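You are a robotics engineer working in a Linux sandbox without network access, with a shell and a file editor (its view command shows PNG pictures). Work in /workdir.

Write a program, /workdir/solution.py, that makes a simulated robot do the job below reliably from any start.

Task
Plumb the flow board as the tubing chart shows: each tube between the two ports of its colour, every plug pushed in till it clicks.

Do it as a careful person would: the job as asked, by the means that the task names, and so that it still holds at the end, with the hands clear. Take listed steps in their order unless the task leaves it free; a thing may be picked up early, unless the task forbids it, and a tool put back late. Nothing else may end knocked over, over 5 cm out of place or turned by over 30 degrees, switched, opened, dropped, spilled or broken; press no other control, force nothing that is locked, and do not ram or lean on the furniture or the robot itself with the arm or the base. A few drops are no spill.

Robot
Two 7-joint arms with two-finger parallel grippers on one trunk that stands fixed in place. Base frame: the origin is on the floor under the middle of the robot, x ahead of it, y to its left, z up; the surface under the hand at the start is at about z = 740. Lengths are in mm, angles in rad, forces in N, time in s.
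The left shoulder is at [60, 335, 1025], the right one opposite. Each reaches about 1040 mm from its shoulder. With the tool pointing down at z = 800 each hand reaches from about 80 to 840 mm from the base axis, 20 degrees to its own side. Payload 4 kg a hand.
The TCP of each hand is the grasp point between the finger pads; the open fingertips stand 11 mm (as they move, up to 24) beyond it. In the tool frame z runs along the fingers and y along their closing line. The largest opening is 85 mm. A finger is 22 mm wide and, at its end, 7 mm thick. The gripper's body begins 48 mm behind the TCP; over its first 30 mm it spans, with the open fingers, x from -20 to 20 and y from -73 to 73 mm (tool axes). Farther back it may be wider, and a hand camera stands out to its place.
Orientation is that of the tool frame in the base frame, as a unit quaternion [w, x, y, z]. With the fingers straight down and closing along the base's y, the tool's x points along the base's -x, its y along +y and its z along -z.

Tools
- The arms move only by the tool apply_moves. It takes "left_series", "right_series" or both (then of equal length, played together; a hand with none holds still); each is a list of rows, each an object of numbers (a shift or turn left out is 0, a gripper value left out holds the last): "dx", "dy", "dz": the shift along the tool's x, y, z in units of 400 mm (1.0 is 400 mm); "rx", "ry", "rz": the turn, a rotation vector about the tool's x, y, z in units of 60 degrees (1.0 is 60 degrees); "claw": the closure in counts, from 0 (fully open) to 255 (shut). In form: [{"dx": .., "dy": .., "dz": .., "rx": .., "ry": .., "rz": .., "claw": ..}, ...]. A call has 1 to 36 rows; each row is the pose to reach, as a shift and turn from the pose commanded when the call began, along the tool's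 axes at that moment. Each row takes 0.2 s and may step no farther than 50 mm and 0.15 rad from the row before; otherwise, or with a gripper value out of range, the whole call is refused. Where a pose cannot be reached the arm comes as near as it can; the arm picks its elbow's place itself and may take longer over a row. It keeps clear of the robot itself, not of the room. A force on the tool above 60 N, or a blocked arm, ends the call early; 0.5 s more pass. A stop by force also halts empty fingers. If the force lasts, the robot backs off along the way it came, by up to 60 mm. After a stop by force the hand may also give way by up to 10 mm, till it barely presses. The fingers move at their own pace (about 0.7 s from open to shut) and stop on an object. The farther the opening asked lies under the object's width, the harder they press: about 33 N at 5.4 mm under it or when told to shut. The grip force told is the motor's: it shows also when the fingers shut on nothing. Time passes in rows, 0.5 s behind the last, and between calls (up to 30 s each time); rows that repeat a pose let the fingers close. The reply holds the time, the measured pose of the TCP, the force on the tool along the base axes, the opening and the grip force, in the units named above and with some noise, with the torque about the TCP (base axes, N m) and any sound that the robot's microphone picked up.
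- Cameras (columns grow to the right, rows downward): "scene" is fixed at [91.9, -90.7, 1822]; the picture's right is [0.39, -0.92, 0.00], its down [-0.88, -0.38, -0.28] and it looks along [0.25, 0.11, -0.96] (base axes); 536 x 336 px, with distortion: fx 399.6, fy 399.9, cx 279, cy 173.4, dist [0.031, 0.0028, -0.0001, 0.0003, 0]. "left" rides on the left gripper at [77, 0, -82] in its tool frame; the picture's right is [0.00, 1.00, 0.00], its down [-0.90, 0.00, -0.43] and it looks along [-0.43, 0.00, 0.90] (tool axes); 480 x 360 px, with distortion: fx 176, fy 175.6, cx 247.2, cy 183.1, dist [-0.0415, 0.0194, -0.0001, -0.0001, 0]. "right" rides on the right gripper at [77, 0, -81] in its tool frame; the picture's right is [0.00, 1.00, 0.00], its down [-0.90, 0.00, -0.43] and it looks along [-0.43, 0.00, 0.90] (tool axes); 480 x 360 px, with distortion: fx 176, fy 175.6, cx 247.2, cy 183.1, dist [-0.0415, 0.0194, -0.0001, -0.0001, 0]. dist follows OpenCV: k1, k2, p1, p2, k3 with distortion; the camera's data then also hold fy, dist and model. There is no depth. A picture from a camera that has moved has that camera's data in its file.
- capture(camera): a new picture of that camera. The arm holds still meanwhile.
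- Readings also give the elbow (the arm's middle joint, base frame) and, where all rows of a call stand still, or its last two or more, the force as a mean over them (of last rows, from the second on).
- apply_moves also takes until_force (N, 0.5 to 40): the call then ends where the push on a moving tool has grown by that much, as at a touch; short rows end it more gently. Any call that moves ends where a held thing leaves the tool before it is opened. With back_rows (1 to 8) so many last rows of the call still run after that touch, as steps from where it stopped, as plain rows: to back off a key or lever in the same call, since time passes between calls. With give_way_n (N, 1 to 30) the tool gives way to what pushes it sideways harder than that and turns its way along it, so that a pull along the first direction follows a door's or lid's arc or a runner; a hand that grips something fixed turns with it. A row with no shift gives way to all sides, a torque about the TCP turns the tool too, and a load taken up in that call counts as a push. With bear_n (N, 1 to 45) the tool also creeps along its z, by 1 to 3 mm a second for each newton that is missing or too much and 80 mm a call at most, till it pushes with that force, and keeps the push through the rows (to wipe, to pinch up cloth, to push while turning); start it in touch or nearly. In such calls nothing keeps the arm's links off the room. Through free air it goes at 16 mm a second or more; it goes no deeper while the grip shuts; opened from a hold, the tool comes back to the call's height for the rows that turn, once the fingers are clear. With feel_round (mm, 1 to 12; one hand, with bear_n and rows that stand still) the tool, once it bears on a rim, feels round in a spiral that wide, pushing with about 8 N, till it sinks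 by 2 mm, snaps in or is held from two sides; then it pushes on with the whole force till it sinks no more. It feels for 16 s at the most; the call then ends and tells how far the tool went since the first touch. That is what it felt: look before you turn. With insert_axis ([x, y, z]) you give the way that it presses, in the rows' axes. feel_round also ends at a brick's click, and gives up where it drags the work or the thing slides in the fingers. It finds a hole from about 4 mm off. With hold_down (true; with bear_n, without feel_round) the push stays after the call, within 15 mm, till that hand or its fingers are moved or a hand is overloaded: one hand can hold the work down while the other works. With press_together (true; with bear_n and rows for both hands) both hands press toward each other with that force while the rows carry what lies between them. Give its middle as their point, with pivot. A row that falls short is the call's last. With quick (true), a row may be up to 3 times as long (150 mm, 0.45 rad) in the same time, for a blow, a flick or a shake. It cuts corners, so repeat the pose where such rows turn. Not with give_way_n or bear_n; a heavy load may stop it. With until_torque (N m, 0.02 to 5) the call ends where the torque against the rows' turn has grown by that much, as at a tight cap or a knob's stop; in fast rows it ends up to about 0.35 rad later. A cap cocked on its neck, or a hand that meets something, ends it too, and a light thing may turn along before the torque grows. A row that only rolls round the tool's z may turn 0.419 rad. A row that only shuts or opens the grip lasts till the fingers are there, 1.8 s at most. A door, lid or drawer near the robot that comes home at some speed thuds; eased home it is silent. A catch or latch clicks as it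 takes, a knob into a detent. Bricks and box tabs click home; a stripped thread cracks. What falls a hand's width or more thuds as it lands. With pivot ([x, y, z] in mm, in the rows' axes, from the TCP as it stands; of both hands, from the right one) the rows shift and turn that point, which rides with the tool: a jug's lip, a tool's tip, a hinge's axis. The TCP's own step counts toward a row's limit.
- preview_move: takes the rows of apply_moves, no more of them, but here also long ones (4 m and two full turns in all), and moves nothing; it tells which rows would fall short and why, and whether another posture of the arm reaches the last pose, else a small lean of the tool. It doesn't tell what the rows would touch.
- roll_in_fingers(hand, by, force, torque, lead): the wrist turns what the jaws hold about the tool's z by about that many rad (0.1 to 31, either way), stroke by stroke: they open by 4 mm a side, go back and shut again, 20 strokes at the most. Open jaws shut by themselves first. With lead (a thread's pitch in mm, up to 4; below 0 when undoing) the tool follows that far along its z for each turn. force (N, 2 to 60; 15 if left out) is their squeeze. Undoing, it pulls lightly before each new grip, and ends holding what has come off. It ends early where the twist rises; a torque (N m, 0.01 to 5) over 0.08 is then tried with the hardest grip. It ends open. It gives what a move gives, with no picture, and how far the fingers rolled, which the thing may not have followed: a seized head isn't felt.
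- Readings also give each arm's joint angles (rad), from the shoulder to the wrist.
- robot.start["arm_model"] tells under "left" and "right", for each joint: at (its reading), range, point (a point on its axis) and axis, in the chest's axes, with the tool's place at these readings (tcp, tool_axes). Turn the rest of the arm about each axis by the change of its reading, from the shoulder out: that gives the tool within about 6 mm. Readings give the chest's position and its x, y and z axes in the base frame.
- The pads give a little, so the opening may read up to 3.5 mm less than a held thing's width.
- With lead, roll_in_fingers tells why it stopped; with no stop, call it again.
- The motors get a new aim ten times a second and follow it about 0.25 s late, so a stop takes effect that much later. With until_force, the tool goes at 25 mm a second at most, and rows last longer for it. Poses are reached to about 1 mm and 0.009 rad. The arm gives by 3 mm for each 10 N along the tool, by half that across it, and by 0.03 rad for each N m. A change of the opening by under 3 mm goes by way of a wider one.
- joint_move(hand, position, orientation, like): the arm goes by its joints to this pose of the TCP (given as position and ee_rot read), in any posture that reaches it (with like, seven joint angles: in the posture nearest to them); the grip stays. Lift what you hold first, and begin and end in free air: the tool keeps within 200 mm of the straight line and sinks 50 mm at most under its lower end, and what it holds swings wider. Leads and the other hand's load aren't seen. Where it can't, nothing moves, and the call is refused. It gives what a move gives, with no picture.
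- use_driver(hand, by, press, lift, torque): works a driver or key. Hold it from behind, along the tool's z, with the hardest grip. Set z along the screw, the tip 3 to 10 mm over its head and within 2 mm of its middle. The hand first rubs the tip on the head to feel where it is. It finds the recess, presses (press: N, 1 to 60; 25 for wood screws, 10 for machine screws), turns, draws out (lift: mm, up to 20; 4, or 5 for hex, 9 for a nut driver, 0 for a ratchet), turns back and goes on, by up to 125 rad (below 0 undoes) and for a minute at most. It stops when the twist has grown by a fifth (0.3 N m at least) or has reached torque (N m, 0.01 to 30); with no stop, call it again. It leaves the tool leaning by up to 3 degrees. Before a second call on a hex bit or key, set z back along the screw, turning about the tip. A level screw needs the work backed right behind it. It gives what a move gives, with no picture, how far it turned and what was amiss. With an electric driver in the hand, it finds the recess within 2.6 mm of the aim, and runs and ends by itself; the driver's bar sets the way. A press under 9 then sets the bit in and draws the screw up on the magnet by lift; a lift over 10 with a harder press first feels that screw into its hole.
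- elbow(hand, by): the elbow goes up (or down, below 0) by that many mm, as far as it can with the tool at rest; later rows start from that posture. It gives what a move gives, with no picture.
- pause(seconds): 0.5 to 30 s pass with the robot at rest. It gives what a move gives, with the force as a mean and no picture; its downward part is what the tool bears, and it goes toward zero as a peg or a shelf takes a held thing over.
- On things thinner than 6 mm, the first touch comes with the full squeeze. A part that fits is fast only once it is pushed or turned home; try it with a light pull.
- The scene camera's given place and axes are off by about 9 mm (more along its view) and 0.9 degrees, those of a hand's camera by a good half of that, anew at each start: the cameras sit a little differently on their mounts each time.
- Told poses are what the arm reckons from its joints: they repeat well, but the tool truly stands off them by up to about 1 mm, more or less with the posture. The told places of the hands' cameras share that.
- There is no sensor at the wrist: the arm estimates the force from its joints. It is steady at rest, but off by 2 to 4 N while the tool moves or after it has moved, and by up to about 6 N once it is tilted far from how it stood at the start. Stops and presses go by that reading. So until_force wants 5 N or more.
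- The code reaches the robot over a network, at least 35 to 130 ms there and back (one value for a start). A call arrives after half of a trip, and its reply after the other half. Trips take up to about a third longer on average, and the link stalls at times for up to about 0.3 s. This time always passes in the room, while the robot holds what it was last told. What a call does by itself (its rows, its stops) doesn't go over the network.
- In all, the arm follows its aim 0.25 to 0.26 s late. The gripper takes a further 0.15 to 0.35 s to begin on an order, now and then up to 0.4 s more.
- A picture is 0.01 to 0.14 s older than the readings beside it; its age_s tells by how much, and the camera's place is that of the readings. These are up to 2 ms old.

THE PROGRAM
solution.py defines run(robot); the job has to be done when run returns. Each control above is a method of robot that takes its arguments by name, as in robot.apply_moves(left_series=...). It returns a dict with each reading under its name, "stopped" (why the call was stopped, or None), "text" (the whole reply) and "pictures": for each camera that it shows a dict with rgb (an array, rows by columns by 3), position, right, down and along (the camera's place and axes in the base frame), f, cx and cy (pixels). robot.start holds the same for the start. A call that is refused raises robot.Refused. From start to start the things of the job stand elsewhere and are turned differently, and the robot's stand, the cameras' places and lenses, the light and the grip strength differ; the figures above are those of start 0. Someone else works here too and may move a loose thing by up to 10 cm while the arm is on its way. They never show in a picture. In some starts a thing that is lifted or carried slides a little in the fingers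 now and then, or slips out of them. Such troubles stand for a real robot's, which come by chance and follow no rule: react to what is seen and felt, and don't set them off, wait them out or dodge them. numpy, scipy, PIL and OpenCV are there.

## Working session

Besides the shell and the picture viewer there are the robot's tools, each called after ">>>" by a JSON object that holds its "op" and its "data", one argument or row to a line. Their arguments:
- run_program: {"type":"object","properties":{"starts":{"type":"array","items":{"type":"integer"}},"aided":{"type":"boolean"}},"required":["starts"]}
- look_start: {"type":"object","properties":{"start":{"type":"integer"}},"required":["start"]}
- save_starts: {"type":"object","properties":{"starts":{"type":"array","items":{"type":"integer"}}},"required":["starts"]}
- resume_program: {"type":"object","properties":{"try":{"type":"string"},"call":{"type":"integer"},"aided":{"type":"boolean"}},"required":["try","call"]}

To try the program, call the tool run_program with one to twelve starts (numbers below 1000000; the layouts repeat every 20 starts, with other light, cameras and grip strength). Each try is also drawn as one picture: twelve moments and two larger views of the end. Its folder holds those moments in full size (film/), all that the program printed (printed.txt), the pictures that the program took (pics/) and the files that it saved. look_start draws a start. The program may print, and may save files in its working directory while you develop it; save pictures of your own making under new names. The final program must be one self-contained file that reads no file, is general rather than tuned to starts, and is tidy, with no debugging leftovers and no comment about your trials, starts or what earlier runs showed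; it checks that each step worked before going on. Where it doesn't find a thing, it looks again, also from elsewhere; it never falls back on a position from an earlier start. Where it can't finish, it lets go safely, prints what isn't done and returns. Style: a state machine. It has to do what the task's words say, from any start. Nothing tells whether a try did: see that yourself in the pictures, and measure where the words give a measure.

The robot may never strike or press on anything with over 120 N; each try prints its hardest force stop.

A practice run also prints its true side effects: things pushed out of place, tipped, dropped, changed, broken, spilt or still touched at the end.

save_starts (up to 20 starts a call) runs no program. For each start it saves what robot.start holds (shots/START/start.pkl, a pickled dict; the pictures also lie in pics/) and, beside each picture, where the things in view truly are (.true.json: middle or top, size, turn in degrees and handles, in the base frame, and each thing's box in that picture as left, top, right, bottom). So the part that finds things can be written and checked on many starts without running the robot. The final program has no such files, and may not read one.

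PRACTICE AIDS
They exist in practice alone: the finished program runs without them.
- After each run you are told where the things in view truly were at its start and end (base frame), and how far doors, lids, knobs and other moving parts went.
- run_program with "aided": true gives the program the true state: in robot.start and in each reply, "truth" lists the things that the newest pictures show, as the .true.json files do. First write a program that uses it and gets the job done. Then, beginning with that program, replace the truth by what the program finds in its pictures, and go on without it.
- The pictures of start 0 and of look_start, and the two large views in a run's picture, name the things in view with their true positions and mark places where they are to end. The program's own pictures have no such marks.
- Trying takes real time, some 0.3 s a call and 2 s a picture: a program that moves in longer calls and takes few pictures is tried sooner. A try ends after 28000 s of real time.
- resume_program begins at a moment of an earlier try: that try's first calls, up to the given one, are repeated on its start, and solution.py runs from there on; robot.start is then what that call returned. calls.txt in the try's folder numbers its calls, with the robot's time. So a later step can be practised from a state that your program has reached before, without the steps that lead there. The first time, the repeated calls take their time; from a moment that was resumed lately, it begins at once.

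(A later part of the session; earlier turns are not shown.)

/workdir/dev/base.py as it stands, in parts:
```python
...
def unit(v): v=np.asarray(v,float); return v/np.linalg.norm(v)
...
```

View /workdir/v/a.png

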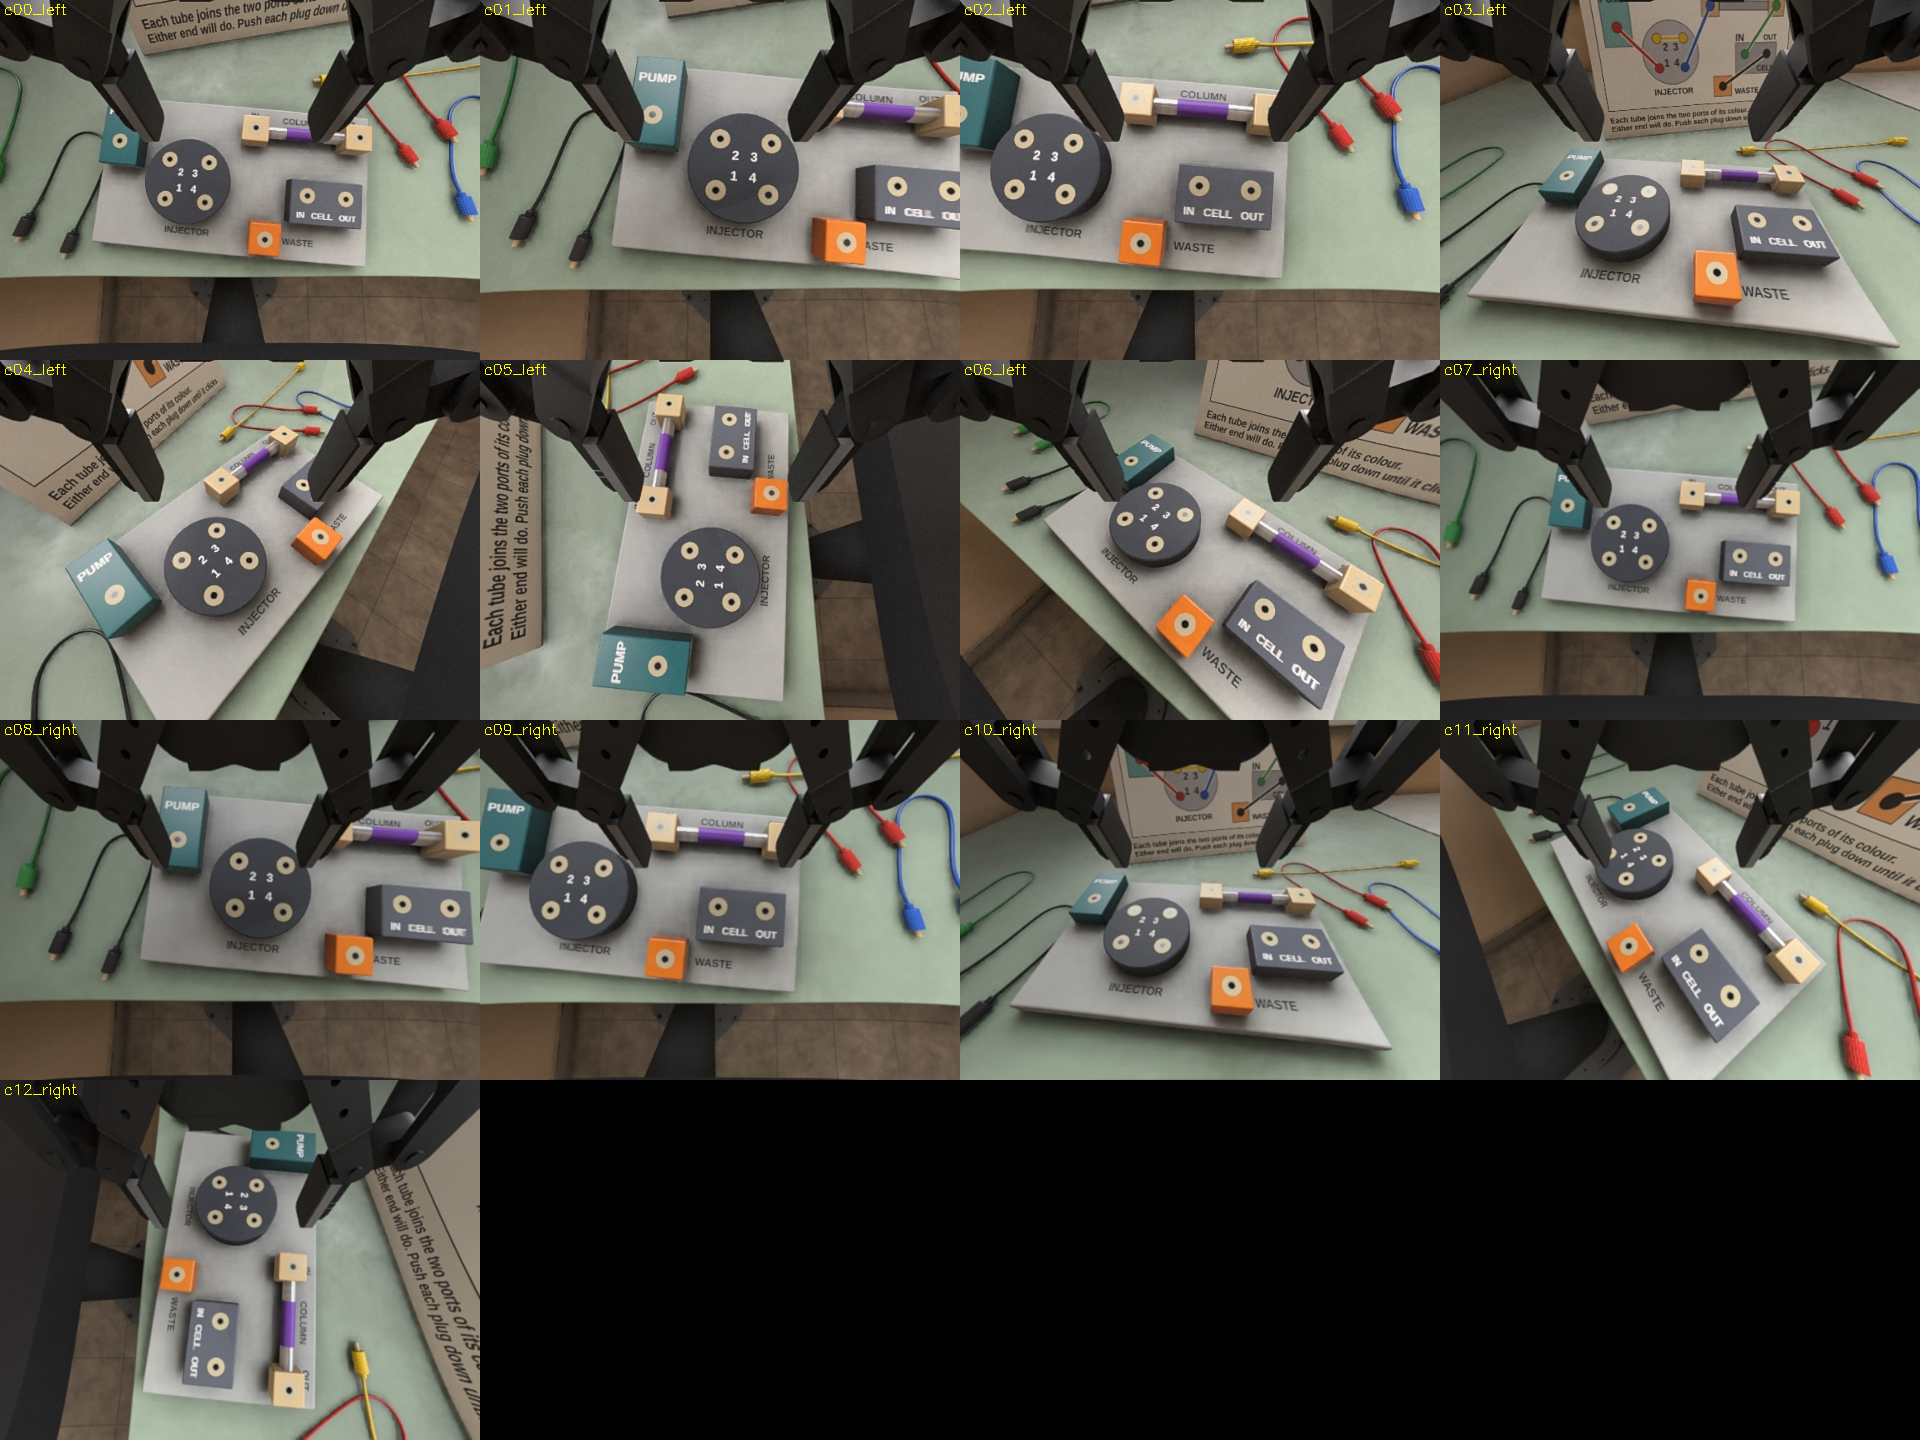

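View /workdir/v/b.png

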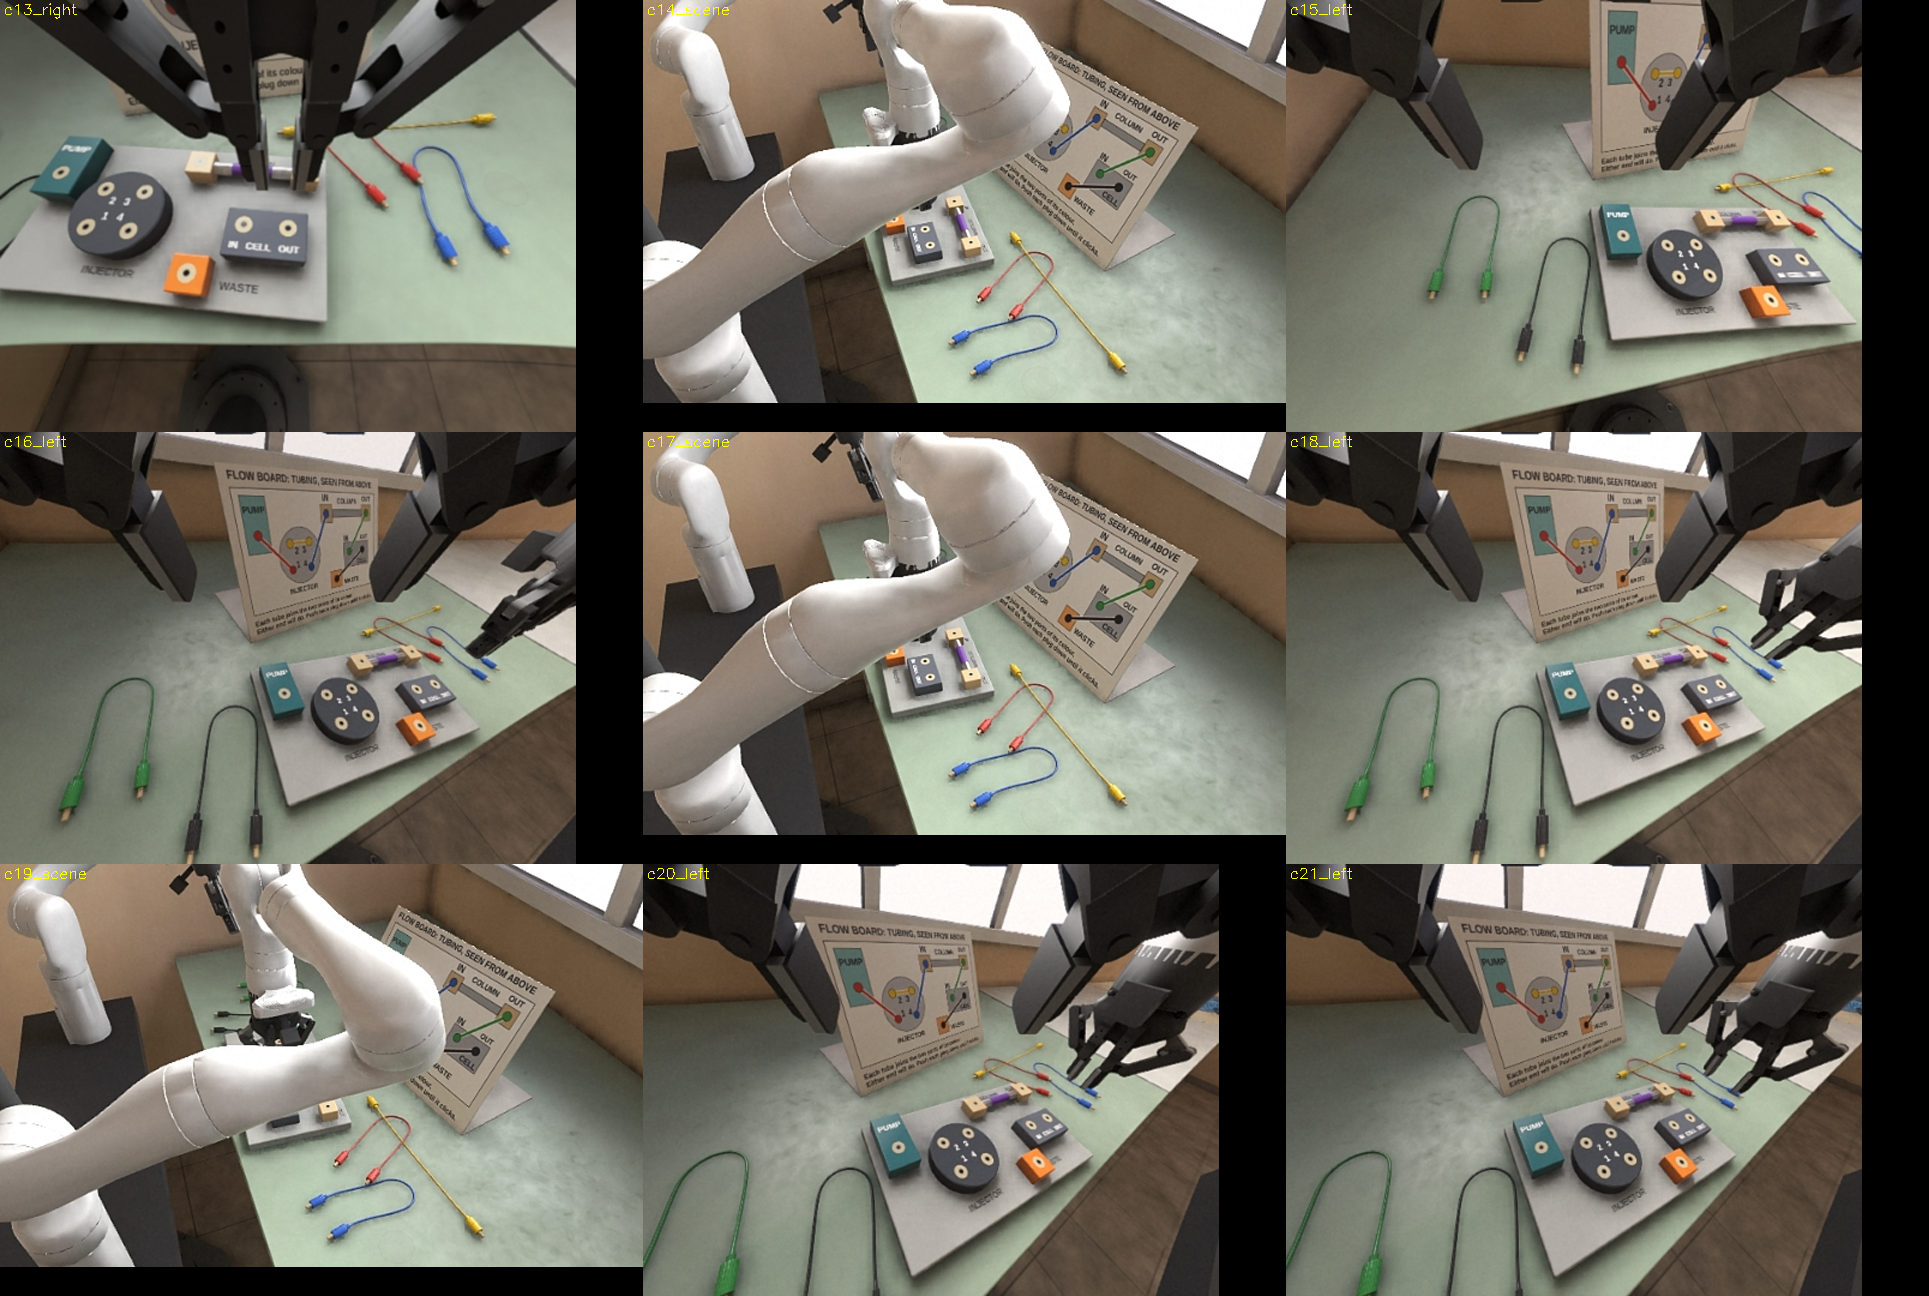

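```bash
cd /workdir; R=runs/003_start7; grep -v ^cap $R/printed.txt | cut -c1-230 | head -20; cat > t.py <<'E'
import pickle,glob,numpy as np
from scipy.spatial.transform import Rotation as Rot
for f in sorted(glob.glob('runs/003_start7/c*left.pkl')):
    d=pickle.load(open(f,'rb'))['state']; print(f[-12:],d['left_elbow'])
for s in range(20):
    d=pickle.load(open(f'shots/{s}/start.pkl','rb'))
    o=''
    for h in('left','right'):
        q=d[h+'_ee_rot'];R=Rot.from_quat(q[1:]+q[:1]).as_matrix();p=d['pictures'][h]
        o+=f"{np.round(R.T@(p['position']-d[h+'_position']),0)} {np.round(R.T@p['along'],2)} {np.round(R.T@p['right'],2)} "
    print(s,o,p['cx'],p['cy'],p['dist'][:2],np.round(d['pictures']['scene']['position']))
E
python3 t.py
```

```text
move err 0.9 t 1.4 rt 1 right [429.4, -380.1, 999.3] F [-0.7, 0.7, 0.1] w 85.0 g 0.0 q [-1.059, 0.628, -1.48, 1.758, 0.639, 1.363, 2.595] stop None ["right joints allow a turn about the tool's z of: [6.283, -1.047]"]
move err 0.6 t 3.0 rt 1 left [449.9, -0.3, 899.5] F [-0.2, -1.1, -0.3] w 85.0 g 0.1 q [0.344, 0.881, -0.532, 1.141, 0.171, 1.463, 2.342] stop None ["left joints allow a turn about the tool's z of: [1.222, -6.109]"]
move err 1.0 t 4.2 rt 3 left [440.4, 79.8, 850.9] F [-1.3, -1.2, -1.1] w 85.0 g 0.1 q [0.175, 0.843, -0.541, 1.421, 0.201, 1.255, 2.438] stop None ["left joints allow a turn about the tool's z of: [1.222, -6.283]"]
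move err 0.2 t 6.5 rt 4 left [440.2, -80.1, 849.9] F [-1.2, -0.4, -1.1] w 85.0 g 0.2 q [0.503, 1.026, -0.506, 0.99, 0.178, 1.44, 2.258] stop None ["left joints allow a turn about the tool's z of: [1.047, -5.934]"]
move err 0.9 t 9.1 rt 6 left [399.6, -0.0, 899.2] F [-0.1, -0.3, -0.4] w 85.0 g 0.2 q [0.75, 0.454, -0.271, 1.887, 0.634, 0.719, 1.698] stop None ["left joints allow a turn about the tool's z of: [1.745, -5.411]"]
move err 0.4 t 11.4 rt 8 left [420.0, 30.2, 879.6] F [-1.3, -1.0, -0.3] w 85.0 g 0.0 q [0.258, 0.665, -0.691, 1.663, 0.487, 0.993, 2.901] stop None ["left joints allow a turn about the tool's z of: [0.698, -6.283]"]
move err 0.5 t 13.5 rt 9 left [420.5, -0.2, 880.1] F [-0.4, 1.3, -1.0] w 85.0 g 0.1 q [0.274, 1.25, -1.534, 1.367, 1.227, 1.859, 3.065] stop None ["left joints allow a turn about the tool's z of: [0.0, -6.283]"]
move err 0.7 t 18.0 rt 11 left [420.2, 0.1, 879.3] F [-0.3, -2.1, 1.1] w 85.0 g 0.1 q [0.094, 1.012, -1.318, 1.587, 1.009, 1.353, 0.983] stop None ["left joints allow a turn about the tool's z of: [2.269, -5.76]"]
move err 86.1 t 21.4 rt 13 left [429.1, 296.3, 979.9] F [0.4, 0.0, 0.2] w 85.0 g 0.1 q [-0.778, 0.988, -1.826, 1.812, 0.948, 1.635, 1.918] stop stopped in row 10 (left hand): the arm was blocked (upper arm on something outside); t
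move err 1.5 t 24.7 rt 15 right [450.3, -1.1, 900.9] F [-1.1, 1.4, -0.2] w 85.0 g 0.0 q [0.162, 1.049, -1.068, 1.134, 0.571, 1.566, 2.07] stop None ["right joints allow a turn about the tool's z of: [5.934, -1.222]", 'stops so far
move err 1.6 t 26.1 rt 16 right [438.7, 80.7, 849.4] F [-0.4, -0.2, 0.2] w 85.0 g 0.0 q [0.356, 1.168, -1.009, 0.983, 0.597, 1.529, 2.025] stop None ["right joints allow a turn about the tool's z of: [5.76, -1.222]", 'stops so far
move err 1.6 t 28.6 rt 17 right [441.0, -79.1, 849.1] F [-0.5, -0.5, 0.4] w 85.0 g 0.1 q [-0.031, 1.047, -1.063, 1.405, 0.614, 1.396, 2.101] stop None ["right joints allow a turn about the tool's z of: [6.283, -1.222]", 'stops so 
move err 0.9 t 30.4 rt 18 right [399.8, -0.6, 900.7] F [-0.2, 2.6, 0.3] w 85.0 g 0.0 q [0.344, 0.609, -0.899, 1.874, 1.011, 0.967, 1.375] stop None ["right joints allow a turn about the tool's z of: [5.934, -1.92]", 'stops so far:
move err 1.1 t 32.7 rt 20 right [420.1, -28.9, 879.7] F [-0.4, 1.8, 1.4] w 85.0 g 0.1 q [0.044, 0.906, -1.199, 1.648, 0.887, 1.232, 2.578] stop None ["right joints allow a turn about the tool's z of: [6.283, -0.698]", 'stops so fa
move err 1.0 t 34.9 rt 21 right [420.5, -0.8, 880.3] F [-0.8, 0.7, 0.1] w 85.0 g 0.1 q [0.272, 1.257, -1.548, 1.374, 1.239, 1.869, 3.06] stop None ["right joints allow a turn about the tool's z of: [6.283, 0.0]", 'stops so far: 1'
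move err 0.6 t 38.3 rt 23 right [399.9, -120.5, 900.4] F [-1.2, 1.6, 0.7] w 14.4 g 0.0 q [-0.255, 1.016, -1.567, 1.857, 1.033, 1.422, 1.585] stop None ["right joints allow a turn about the tool's z of: [6.283, -1.745]", 'stops so 
move err 159.5 t 40.7 rt 24 left [423.6, 247.4, 989.0] F [0.9, 0.7, 0.0] w 85.0 g 0.0 q [-0.773, 0.998, -1.943, 1.927, 1.007, 1.518, 1.995] stop stopped in row 4 (left hand): the arm was blocked (upper arm on something outside); t
move err 143.4 t 42.9 rt 26 left [417.9, 202.3, 1012.6] F [0.1, -1.4, -0.4] w 85.0 g 0.0 q [-0.768, 1.014, -2.065, 1.995, 1.059, 1.433, 2.094] stop stopped in row 4 (left hand): the arm was blocked (upper arm on something outside)
move err 0.5 t 46.6 rt 28 right [399.6, -120.1, 900.3] F [-2.3, 1.2, -0.3] w 14.4 g 0.0 q [-0.216, 1.243, -1.806, 1.861, 1.189, 1.691, 3.004] stop None ["right joints allow a turn about the tool's z of: [6.283, -0.175]", 'hardest 
move err 84.3 t 48.7 rt 30 left [414.8, 171.7, 1014.4] F [0.0, 0.6, 1.6] w 85.0 g 0.0 q [-0.744, 1.042, -2.098, 2.058, 1.126, 1.358, 2.14] stop stopped in row 3 (left hand): the arm was blocked (forearm on something outside); the 
c00_left.pkl [365.9, 227.0, 1295.0]
c01_left.pkl [368.1, 282.0, 1306.9]
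c02_left.pkl [376.9, 162.9, 1245.2]
c03_left.pkl [197.1, 208.9, 1404.0]
c04_left.pkl [310.1, 270.8, 1358.2]
c05_left.pkl [446.0, 234.0, 1164.1]
c06_left.pkl [413.1, 306.9, 1252.9]
c15_left.pkl [300.8, 585.0, 1258.1]
c16_left.pkl [304.9, 587.2, 1251.8]
c18_left.pkl [305.0, 587.1, 1251.1]
c20_left.pkl [315.0, 584.9, 1241.9]
c21_left.pkl [315.0, 584.9, 1241.9]
0 [ 78.  -1. -82.] [-0.43  0.    0.9 ] [-0.  1. -0.] [ 76.  -1. -82.] [-0.43  0.    0.9 ] [-0.  1. -0.]  247.2 183.1 [-0.0415  0.0194] [  92.  -91. 1822.]
1 [ 78.   0. -82.] [-0.43 -0.    0.9 ] [0. 1. 0.] [ 77.  -1. -82.] [-0.43 -0.    0.9 ] [0. 1. 0.]  247.2 183.1 [-0.0415  0.0194] [ 149. -187. 1822.]
2 [ 77.   1. -82.] [-0.43  0.    0.9 ] [0. 1. 0.] [ 78.  -0. -82.] [-0.43 -0.    0.9 ] [0. 1. 0.]  247.2 183.1 [-0.0415  0.0194] [ 173. -884. 1406.]
3 [ 77.   1. -82.] [-0.43 -0.    0.9 ] [-0.  1. -0.] [ 77.  -1. -82.] [-0.43 -0.    0.9 ] [-0.  1.  0.]  247.2 183.1 [-0.0415  0.0194] [ 205. -858. 1399.]
4 [ 77.  -1. -81.] [-0.43  0.    0.9 ] [ 0.  1. -0.] [ 76.   0. -82.] [-0.43  0.    0.9 ] [ 0.  1. -0.]  247.2 183.1 [-0.0415  0.0194] [ 154.  117. 1811.]
5 [ 77.   1. -82.] [-0.43  0.    0.9 ] [ 0.  1. -0.] [ 78.  -1. -82.] [-0.43  0.    0.9 ] [ 0.  1. -0.]  247.2 183.1 [-0.0415  0.0194] [ 226.  -36. 1840.]
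6 [ 77.  -1. -82.] [-0.43 -0.    0.9 ] [-0.  1.  0.] [ 76.   0. -82.] [-0.43 -0.    0.9 ] [-0.  1.  0.]  247.2 183.1 [-0.0415  0.0194] [-392. -764. 2169.]
7 [ 77.  -0. -82.] [-0.43  0.    0.9 ] [-0.  1. -0.] [ 77.  -1. -82.] [-0.43  0.    0.9 ] [-0.  1. -0.]  247.2 183.1 [-0.0415  0.0194] [ 239. -789. 1454.]
8 [ 77.  -1. -82.] [-0.43  0.    0.9 ] [ 0.  1. -0.] [ 76.   1. -82.] [-0.43  0.    0.9 ] [ 0.  1. -0.]  247.2 183.1 [-0.0415  0.0194] [-282.  523. 1940.]
9 [ 78.   0. -82.] [-0.43  0.    0.9 ] [ 0.  1. -0.] [ 77.  -1. -82.] [-0.43  0.    0.9 ] [ 0.  1. -0.]  247.2 183.1 [-0.0415  0.0194] [ 128. -811. 1397.]
10 [ 77.  -1. -82.] [-0.43  0.    0.9 ] [-0.  1. -0.] [ 76.  -0. -82.] [-0.43  0.    0.9 ] [-0.  1. -0.]  247.2 183.1 [-0.0415  0.0194] [ 197. -117. 1822.]
11 [ 78.   0. -82.] [-0.43  0.    0.9 ] [ 0.  1. -0.] [ 77.  -1. -82.] [-0.43  0.    0.9 ] [-0.  1. -0.]  247.2 183.1 [-0.0415  0.0194] [  26.  -72. 1798.]
12 [ 77.   1. -82.] [-0.43 -0.    0.9 ] [0. 1. 0.] [ 77.  -1. -82.] [-0.43 -0.    0.9 ] [-0.  1.  0.]  247.2 183.1 [-0.0415  0.0194] [ 119.  -69. 1772.]
13 [ 76.   1. -81.] [-0.43 -0.    0.9 ] [-0.  1.  0.] [ 78.   0. -82.] [-0.43 -0.    0.9 ] [-0.  1.  0.]  247.2 183.1 [-0.0415  0.0194] [ 163.   93. 1815.]
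14 [ 76.  -0. -82.] [-0.43 -0.    0.9 ] [-0.  1.  0.] [ 77.   1. -82.] [-0.43  0.    0.9 ] [-0.  1. -0.]  247.2 183.1 [-0.0415  0.0194] [  -57. -1194.  1261.]
15 [ 78.  -0. -82.] [-0.43 -0.    0.9 ] [-0.  1.  0.] [ 76.  -1. -82.] [-0.43 -0.    0.9 ] [-0.  1. -0.]  247.2 183.1 [-0.0415  0.0194] [-263. -323. 1529.]
16 [ 76.  -0. -82.] [-0.43 -0.    0.9 ] [0. 1. 0.] [ 77.   1. -82.] [-0.43  0.    0.9 ] [ 0.  1. -0.]  247.2 183.1 [-0.0415  0.0194] [ 133. -900. 1390.]
17 [ 77.  -0. -82.] [-0.43 -0.    0.9 ] [0. 1. 0.] [ 76.   1. -82.] [-0.43 -0.    0.9 ] [0. 1. 0.]  247.2 183.1 [-0.0415  0.0194] [-110.   19. 2080.]
18 [ 78.   0. -82.] [-0.43  0.    0.9 ] [-0.  1. -0.] [ 77.  -1. -82.] [-0.43  0.    0.9 ] [-0.  1. -0.]  247.2 183.1 [-0.0415  0.0194] [ -34. -391. 1615.]
19 [ 76.  -0. -82.] [-0.43 -0.    0.9 ] [0. 1. 0.] [ 77.   1. -82.] [-0.43  0.    0.9 ] [0. 1. 0.]  247.2 183.1 [-0.0415  0.0194] [ -11.   63. 2132.]
```

```bash
cd /workdir; cat > dev/geo.py <<'E'
import pickle,glob,numpy as np,cv2
from scipy.spatial.transform import Rotation as Rot
from scipy.optimize import least_squares
class Cam:
    def __init__(s,pic,corr=np.zeros(6)):
        s.pic=pic; s.rgb=pic['rgb']
        R=np.column_stack([pic['right'],pic['down'],pic['along']]); u,_,vt=np.linalg.svd(R); R=u@vt
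        s.p=np.array(pic['position'])+R@corr[:3]; s.R=R@Rot.from_rotvec(corr[3:6]).as_matrix()
        s.K=np.array([[pic['f'],0,pic['cx']],[0,pic['fy'],pic['cy']],[0,0,1.]]); s.d=np.array(pic['dist'],float)
        if len(corr)>6: s.K[0,0]*=1+corr[6]; s.K[1,1]*=1+corr[6]; s.K[0,2]+=corr[7]; s.K[1,2]+=corr[8]; s.d[0]+=corr[9]
    def proj(s,P):
        q=(np.asarray(P,float)-s.p)@s.R; x=q[...,0]/q[...,2]; y=q[...,1]/q[...,2]; r=x*x+y*y; k1,k2,p1,p2,k3=s.d
        g=1+k1*r+k2*r*r+k3*r**3
        return np.stack([(x*g+2*p1*x*y+p2*(r+2*x*x))*s.K[0,0]+s.K[0,2],(y*g+p1*(r+2*y*y)+2*p2*x*y)*s.K[1,1]+s.K[1,2]],-1)
    def ray(s,uv):
        n=cv2.undistortPointsIter(np.asarray(uv,float).reshape(-1,1,2),s.K,s.d,None,None,(3,30,1e-9)).reshape(-1,2)
        return np.c_[n,np.ones(len(n))]@s.R.T
    def onz(s,uv,z):
        r=s.ray(uv); return s.p+r*((z-s.p[2])/r[:,2:3])
    def sample(s,P):
        uv=s.proj(P).astype(np.float32); return cv2.remap(s.rgb,uv[...,0],uv[...,1],cv2.INTER_CUBIC)
def load(f): return pickle.load(open(f,'rb'))
E
cat > t.py <<'E'
import sys; sys.path.insert(0,'dev')
from geo import *
np.set_printoptions(precision=2,suppress=True,linewidth=150)
fs=sorted(glob.glob('runs/003_start7/c*.pkl'))[:13]
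D=[load(f) for f in fs]; H=[0 if 'left' in f else 1 for f in fs]
names='pump i1 i2 i3 i4 cin cout celin celout waste'.split()
M={0:dict(pump=(120,140),i2=(170,159),i3=(209,163),i1=(165,198),i4=(205,202),cin=(256,128),cout=(360,137),celin=(308,195),celout=(346,199),waste=(265,239)),
1:dict(pump=(653,114),i2=(720,139),i3=(772,143),i1=(715,189),i4=(768,195),celin=(897,186),celout=(950,190),waste=(847,242)),
2:dict(i2=(1021,138),i3=(1073,143),i1=(1014,189),i4=(1065,194),celin=(1199,185),celout=(1251,190),waste=(1141,243)),
3:dict(i1=(1598,223),i4=(1640,227),celin=(1759,219),celout=(1798,223),waste=(1717,272),pump=(1570,175)),
4:dict(pump=(114,594),i2=(181,560),i3=(216,530),i1=(214,595),i4=(249,560),waste=(321,536),celin=(303,485),cout=(284,434),cin=(221,480)),
5:dict(pump=(657,665),i2=(684,597),i3=(689,550),i1=(731,601),i4=(735,554),waste=(771,493),celin=(727,452),celout=(729,419),cout=(669,403),cin=(652,499)),
6:dict(pump=(1131,461),i2=(1155,493),i3=(1185,514),i1=(1125,519),i4=(1155,544),waste=(1185,624),celin=(1265,609),celout=(1314,647),cout=(1363,586)),
7:dict(pump=(1568,505),i2=(1613,522),i3=(1649,525),i1=(1609,558),i4=(1646,562),cin=(1692,493),cout=(1788,501),celin=(1740,555),celout=(1775,558),waste=(1701,596)),
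8:dict(pump=(178,839),i2=(239,860),i3=(286,865),i1=(234,908),i4=(282,912),celin=(402,904),celout=(450,908),waste=(355,956),cout=(465,835)),
9:dict(pump=(494,839),i2=(558,863),i3=(604,867),i1=(551,909),i4=(597,914),celin=(718,907),celout=(765,911),waste=(665,959)),
10:dict(i1=(1122,941),i4=(1163,945),celin=(1270,938),celout=(1307,941),waste=(1232,985),pump=(1097,898)),
11:dict(pump=(1629,807),i2=(1638,839),i3=(1660,861),i4=(1626,879),waste=(1629,946),celin=(1699,959),celout=(1730,996),cout=(1799,959)),
12:dict(pump=(272,1143),i2=(256,1185),i3=(254,1220),i1=(219,1182),i4=(215,1217),waste=(177,1274),celin=(220,1321),celout=(216,1366),cout=(289,1390),cin=(293,1266))}
obs=[]
for k,m in M.items():
    for n,(u,v) in m.items(): obs.append([k,names.index(n),np.array([479-(u-480*(k%4)),359-(v-360*(k//4))],float)])
P0=Cam(D[0]['pic']).onz([[o[2] for o in obs if o[0]==0 and o[1]==j][0] for j in range(10)],785)
NC=10
def cams(x):
    return [Cam(D[k]['pic'],x[30+NC*H[k]:30+NC*H[k]+NC]+np.r_[x[30+2*NC+6*k:36+2*NC+6*k],np.zeros(NC-6)]) for k in range(13)]
def res(x,w):
    P=x[:30].reshape(10,3); C=cams(x)
    return np.r_[np.concatenate([(C[k].proj(P[j])-uv)/0.1 for k,j,uv in obs]),(x[30+2*NC:].reshape(-1,6)/[.3,.3,.3,.001,.001,.001]).ravel(),(x[30:30+2*NC].reshape(2,NC)/[5,5,5,.01,.01,.01,.02*w,3*w,3*w,.02*w]).ravel()]
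for w in (1,1e-3):
  x=np.r_[P0.ravel(),np.zeros(2*NC+78)]
  for it in range(3):
    x=least_squares(res,x,args=(w,),loss='soft_l1',x_scale='jac').x
    P=x[:30].reshape(10,3); C=cams(x)
    g=np.arange(-13,13.01,0.25); X,Y=np.meshgrid(g,g)
    for o in obs:
        k,j,uv=o; c=C[k].onz(uv,P[j,2])[0]
        im=C[k].sample(c+np.stack([X,Y,0*X],-1)).astype(np.float32).mean(2)
        rr=np.hypot(X,Y)[8:-8,8:-8]
        t=((rr<9)&(rr>3)).astype(np.float32) if j not in(5,6) else (rr>3).astype(np.float32)
        t=cv2.GaussianBlur(t,(0,0),3)
        s=cv2.matchTemplate(im,t,cv2.TM_CCOEFF_NORMED); s=cv2.resize(s,None,fx=5,fy=5,interpolation=cv2.INTER_CUBIC); a,b=np.unravel_index(s.argmax(),s.shape)
        o[2]=C[k].proj(c+[(b-42)*.05,(a-42)*.05,0])
  r=res(x,w)[:2*len(obs)]*.1; print('rms',r.std(),np.median(abs(r)))
  print(x[30:30+2*NC].reshape(2,-1)*[1,1,1,57,57,57,100,1,1,100]); print(x[30+2*NC:].reshape(-1,6).std(0)*[1,1,1,57,57,57])
  d=P[6]-P[5]+P[3]-P[2]+P[4]-P[1]+P[8]-P[7]; yaw=np.arctan2(d[1],d[0]); print(np.degrees(yaw))
  Rb=Rot.from_rotvec([0,0,yaw]).as_matrix()
  for n,p in zip(names,(P-[429,0,740])@Rb): print(n,p)
pickle.dump((x,Rb),open('dev/ba7.pkl','wb'))
u=np.arange(-200,200,.25);v=np.arange(120,-120,-.25);U,V=np.meshgrid(u,v)
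out=[]
for z in (45,15):
    im=np.median([C[k].sample([429,0,740]+np.stack([U,V,0*U+z],-1)@Rb.T) for k in (0,5,12)],0).astype(np.uint8)[...,::-1].copy()
    for a in range(-200,200,20): cv2.line(im,((a+200)*4,0),((a+200)*4,959),(0,0,255),1); cv2.putText(im,str(a),((a+200)*4,12),0,.4,(0,0,0))
    for a in range(-120,120,20): cv2.line(im,(0,(120-a)*4),(1599,(120-a)*4),(0,0,255),1); cv2.putText(im,str(a),(0,(120-a)*4),0,.4,(0,0,0))
    out.append(im)
cv2.imwrite('v/a.png',cv2.resize(np.vstack(out),None,fx=.8,fy=.8,interpolation=cv2.INTER_AREA))
E
python3 t.py
```

```text
rms 0.10097924999536094 0.0469851442608018
[[ 2.04  2.65 15.89  0.01 -0.33  0.05  0.12 -1.01 -0.13  0.03]
 [ 1.09  2.29  0.42 -0.1   0.06  0.15 -0.33 -0.67 -0.53  0.07]]
[0.18 0.33 0.21 0.01 0.02 0.02]
-95.26947097549048
pump [-138.91   29.69   45.88]
i1 [-76.56 -33.06  45.15]
i2 [-76.56  12.91  45.16]
i3 [-30.58  12.87  45.17]
i4 [-30.58 -33.13  45.18]
cin [20.43 59.71 45.51]
cout [145.67  59.85  45.15]
celin [ 85.42 -15.16  45.07]
celout [130.48 -15.18  44.96]
waste [ 40.37 -68.15  45.17]
rms 0.07583825160971519 0.0402872645574206
[[ 2.81  2.92 16.19  0.08 -0.26  0.04  0.   -0.   -0.   -0.  ]
 [ 1.33  2.58 -0.13 -0.17  0.2   0.16  0.   -0.   -0.    0.  ]]
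[0.17 0.34 0.17 0.01 0.02 0.02]
-95.30612360696091
pump [-139.32   29.81   45.34]
i1 [-76.57 -33.15  45.06]
i2 [-76.58  12.84  45.03]
i3 [-30.55  12.82  45.09]
i4 [-30.54 -33.16  45.13]
cin [20.43 59.8  45.16]
cout [145.43  59.79  45.2 ]
celin [ 85.39 -15.17  45.06]
celout [130.42 -15.14  44.83]
waste [ 40.39 -68.11  45.16]
```

View /workdir/v/a.png

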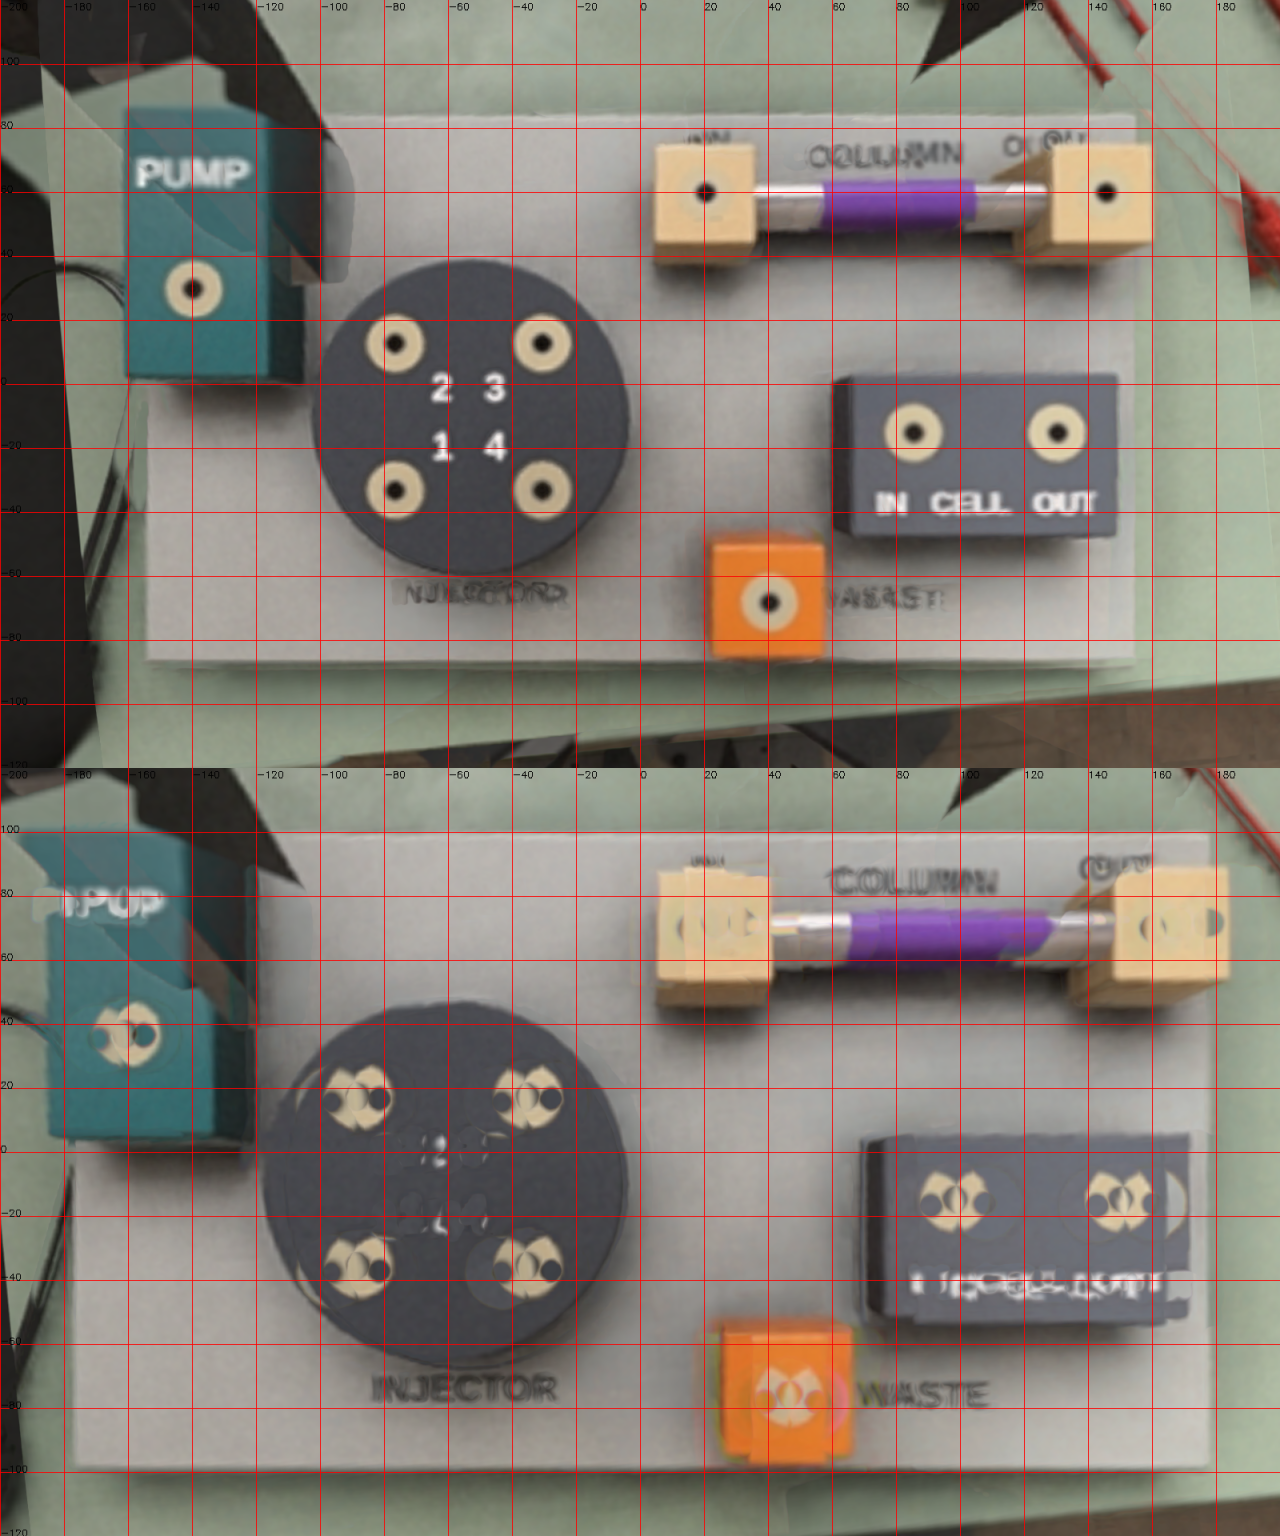

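```bash
cd /workdir; cat > dev/kin.py <<'E'
class Chain:
    def __init__(s,start,h):
        m=start['arm_model'][h]; C=np.array(start['chest axes']).T; o=np.array(start['chest position'])
        s.at=np.array(m['at']); s.lim=np.array(m['range']); s.pt=np.array(m['point'])@C.T+o
        s.ax=np.array([unit(C@a) for a in np.array(m['axis'])]); s.tcp=C@m['tcp']+o; s.R=C@np.array(m['tool_axes']).T
        s.K=[np.array([[0,-a[2],a[1]],[a[2],0,-a[0]],[-a[1],a[0],0]]) for a in s.ax]; s.K2=[k@k for k in s.K]
    def fk(s,q):
        R=np.eye(3); t=np.zeros(3); P=np.empty((7,3)); A=np.empty((7,3))
        for i,d in enumerate(q-s.at):
            P[i]=R@s.pt[i]+t; A[i]=R@s.ax[i]
            R=R@(np.eye(3)+np.sin(d)*s.K[i]+(1-np.cos(d))*s.K2[i]); t=P[i]-R@s.pt[i]
        return R@s.tcp+t,R@s.R,P,A
    def ik(s,q,p,R,W=np.ones(7),it=8):
        q=np.array(q,float)
        for _ in range(it):
            p0,R0,P,A=s.fk(q); e=np.r_[(p-p0)/1000,Rot.from_matrix(R@R0.T).as_rotvec()]
            if abs(e).max()<2e-4: break
            J=np.c_[np.cross(A,p0-P)/1000,A].T*W
            q+=W*(J.T@np.linalg.solve(J@J.T+1e-5*np.eye(6),e))
        return q,abs(e).max()
    def follow(s,q,p,R,W=np.ones(7)):
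        p0,R0,_,_=s.fk(np.array(q)); r=Rot.from_matrix(R0.T@R).as_rotvec()
        for f in np.linspace(0,1,21)[1:]: q,e=s.ik(q,p0+(p-p0)*f,R0@Rot.from_rotvec(r*f).as_matrix(),W)
        return q
E
cat > t.py <<'E'
exec(open('dev/base.py').read()); exec(open('dev/kin.py').read())
import re
np.set_printoptions(precision=2,suppress=True,linewidth=170)
for s,run in((7,'003_start7'),(2,'002_start2')):
  st=pickle.load(open(f'shots/{s}/start.pkl','rb'))
  for h in('left','right'):
    c=Chain(st,h); q=c.at
    for l in open(f'runs/{run}/printed.txt'):
        m=re.search(h+r' (\[.*?\]) F.* q (\[.*?\])',l)
        if not m: continue
        p=np.array(eval(m[1])); q1=np.array(eval(m[2])); p1,R1,P,_=c.fk(q1)
        q2=c.follow(q,p1,R1)
        print(h,'fkerr',p1-p,'q',q1,'dq',q1-q2,'elbow',P[3].round(),(P[3]-c.fk(q2)[2][3]).round()); q=q1
E
python3 t.py
```

```text
left fkerr [0.54 0.54 0.25] q [ 0.34  0.88 -0.53  1.14  0.17  1.46  2.34] dq [-0.    0.   -0.01 -0.    0.01  0.   -0.  ] elbow [ 366.  227. 1295.] [ 1.  1. -1.]
left fkerr [ 0.27 -0.14 -0.09] q [ 0.17  0.84 -0.54  1.42  0.2   1.25  2.44] dq [-0.    0.   -0.01 -0.    0.01  0.   -0.01] elbow [ 368.  282. 1307.] [ 1.  1. -1.]
left fkerr [-0.7   0.18 -0.06] q [ 0.5   1.03 -0.51  0.99  0.18  1.44  2.26] dq [ 0.   -0.    0.01 -0.   -0.01 -0.    0.01] elbow [ 377.  163. 1245.] [-1. -1.  1.]
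left fkerr [-0.2   0.13 -0.66] q [ 0.75  0.45 -0.27  1.89  0.63  0.72  1.7 ] dq [-0.01  0.   -0.01 -0.    0.01  0.   -0.01] elbow [ 198.  209. 1404.] [ 1.  1. -0.]
left fkerr [-0.05  0.01  0.04] q [ 0.26  0.67 -0.69  1.66  0.49  0.99  2.9 ] dq [-0.01  0.   -0.01 -0.    0.01  0.   -0.01] elbow [ 309.  271. 1358.] [ 2.  2. -1.]
left fkerr [-0.12  0.17 -0.47] q [ 0.27  1.25 -1.53  1.37  1.23  1.86  3.06] dq [-0.18  0.4  -0.79 -0.01  0.56  0.46 -0.34] elbow [ 445.  234. 1163.] [ 101.   36. -142.]
left fkerr [-0.04  0.61  0.05] q [ 0.09  1.01 -1.32  1.59  1.01  1.35  0.98] dq [ 0.   -0.01  0.01  0.   -0.01 -0.01  0.01] elbow [ 413.  307. 1253.] [-2. -1.  3.]
left fkerr [-0.08 -0.13  0.16] q [-0.78  0.99 -1.83  1.81  0.95  1.64  1.92] dq [ 0.    0.01 -0.01  0.    0.    0.01 -0.01] elbow [ 298.  584. 1261.] [ 2.  1. -2.]
left fkerr [-0.29 -0.68 -0.14] q [-0.77  1.   -1.94  1.93  1.01  1.52  2.  ] dq [-0.   -0.01  0.01 -0.   -0.01 -0.01  0.01] elbow [ 301.  585. 1258.] [-3. -0.  3.]
left fkerr [-0.23 -0.29  0.25] q [-0.77  1.01 -2.06  2.    1.06  1.43  2.09] dq [-0.   -0.01  0.01 -0.   -0.   -0.01  0.01] elbow [ 304.  587. 1252.] [-2.  0.  2.]
left fkerr [-0.31  0.5  -0.26] q [-0.74  1.04 -2.1   2.06  1.13  1.36  2.14] dq [-0.   -0.    0.   -0.   -0.   -0.01  0.  ] elbow [ 315.  585. 1242.] [-1.  0.  2.]
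right fkerr [0.43 0.51 0.13] q [-1.06  0.63 -1.48  1.76  0.64  1.36  2.6 ] dq [ 0.   -0.    0.01 -0.   -0.   -0.    0.01] elbow [ 169. -547. 1369.] [-1.  2.  1.]
right fkerr [ 0.24 -0.17 -0.28] q [ 0.16  1.05 -1.07  1.13  0.57  1.57  2.07] dq [ 0. -0.  0.  0. -0. -0.  0.] elbow [ 419. -280. 1239.] [-0.  0.  0.]
right fkerr [-0.28  0.32 -0.28] q [ 0.36  1.17 -1.01  0.98  0.6   1.53  2.02] dq [ 0.   -0.    0.01 -0.   -0.01 -0.    0.  ] elbow [ 424. -204. 1195.] [-1.  1.  1.]
right fkerr [0.37 0.01 0.28] q [-0.03  1.05 -1.06  1.41  0.61  1.4   2.1 ] dq [-0.    0.   -0.01 -0.    0.01  0.   -0.  ] elbow [ 421. -350. 1240.] [ 1. -1. -1.]
right fkerr [0.01 1.1  0.1 ] q [ 0.34  0.61 -0.9   1.87  1.01  0.97  1.38] dq [ 0.01 -0.01  0.01  0.   -0.01 -0.01  0.01] elbow [ 285. -257. 1373.] [-2.  1.  1.]
right fkerr [ 0.47  0.22 -0.07] q [ 0.04  0.91 -1.2   1.65  0.89  1.23  2.58] dq [-0.  0. -0. -0.  0.  0. -0.] elbow [ 388. -325. 1289.] [ 1. -0. -1.]
right fkerr [-0.19 -0.09 -0.36] q [ 0.27  1.26 -1.55  1.37  1.24  1.87  3.06] dq [-0.04  0.21 -0.36 -0.    0.26  0.26 -0.14] elbow [ 447. -234. 1161.] [ 41.  -5. -81.]
right fkerr [-0.63  0.37 -0.37] q [-0.26  1.02 -1.57  1.86  1.03  1.42  1.58] dq [-0.   -0.01  0.01 -0.   -0.01 -0.01  0.01] elbow [ 400. -431. 1252.] [-2.  0.  3.]
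right fkerr [ 0.15  0.28 -0.36] q [-0.22  1.24 -1.81  1.86  1.19  1.69  3.  ] dq [-0. -0.  0. -0. -0. -0.  0.] elbow [ 444. -428. 1166.] [-0. -0.  0.]
right fkerr [-0.28  0.27  0.07] q [-0.22  1.24 -1.81  1.86  1.19  1.69  3.01] dq [-0. -0.  0. -0. -0. -0.  0.] elbow [ 444. -428. 1166.] [-0. -0.  0.]
left fkerr [ 0.03  0.28 -0.13] q [ 0.23  0.8  -0.68  1.43  0.3   1.25  2.23] dq [-0.    0.   -0.01 -0.    0.    0.   -0.  ] elbow [ 354.  269. 1320.] [ 1.  1. -1.]
left fkerr [-0.21  0.35 -0.15] q [ 0.52  0.98 -0.65  1.03  0.31  1.42  2.1 ] dq [-0.  0. -0. -0.  0.  0. -0.] elbow [ 364.  163. 1263.] [ 1.  0. -0.]
left fkerr [ 0.52  0.12 -0.08] q [ 0.41  1.14 -0.65  0.63  0.28  1.79  2.34] dq [ 0.  0.  0. -0. -0.  0.  0.] elbow [ 412.  185. 1205.] [-0. -0. -0.]
left fkerr [-0.59  0.44 -0.24] q [-0.24  0.37 -0.78  1.68  0.27  1.21  2.54] dq [-0.    0.   -0.01 -0.    0.    0.   -0.  ] elbow [ 202.  373. 1419.] [ 0.  1. -0.]
right fkerr [-0.15 -0.1  -0.29] q [-0.75  0.5  -1.19  1.85  0.52  1.15  2.52] dq [ 0.   -0.    0.01 -0.   -0.   -0.    0.  ] elbow [ 198. -472. 1396.] [-0.  1.  1.]
right fkerr [0.71 0.21 0.06] q [-0.61  1.22 -0.78  1.25  0.53  1.81  2.75] dq [ 0. -0.  0.  0. -0. -0.  0.] elbow [ 379. -560. 1175.] [0. 0. 0.]
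right fkerr [ 0.44  0.77 -0.31] q [-0.59  1.29 -0.76  1.24  0.56  1.76  2.75] dq [ 0. -0.  0. -0. -0. -0.  0.] elbow [ 390. -561. 1147.] [0. 0. 0.]
right fkerr [ 0.05 -0.01 -0.18] q [-0.59  1.3  -0.75  1.24  0.57  1.75  2.75] dq [ 0. -0.  0.  0. -0. -0.  0.] elbow [ 392. -561. 1141.] [0. 0. 0.]
right fkerr [ 0.04 -0.03 -0.46] q [-0.59  1.29 -0.75  1.25  0.57  1.75  2.75] dq [ 0. -0.  0.  0. -0. -0.  0.] elbow [ 391. -562. 1143.] [0. 0. 0.]
right fkerr [ 0.04 -0.03 -0.46] q [-0.59  1.29 -0.75  1.25  0.57  1.75  2.75] dq [0. 0. 0. 0. 0. 0. 0.] elbow [ 391. -562. 1143.] [0. 0. 0.]
right fkerr [-0.05 -0.25 -0.37] q [-0.61  1.2  -0.78  1.25  0.52  1.83  2.75] dq [ 0. -0.  0. -0. -0. -0.  0.] elbow [ 377. -558. 1181.] [0. 0. 0.]
right fkerr [ 0.1   0.52 -0.02] q [-0.61  1.07 -0.82  1.22  0.45  1.98  2.75] dq [ 0. -0.  0. -0. -0. -0.  0.] elbow [ 356. -547. 1232.] [0. 0. 0.]
right fkerr [ 0.34 -0.61 -0.23] q [-2.11  0.39 -2.54  2.16  0.81  0.83  2.17] dq [-0.03 -0.01 -0.01  0.   -0.01 -0.01  0.02] elbow [ -35. -455. 1415.] [-2.  4.  1.]
```

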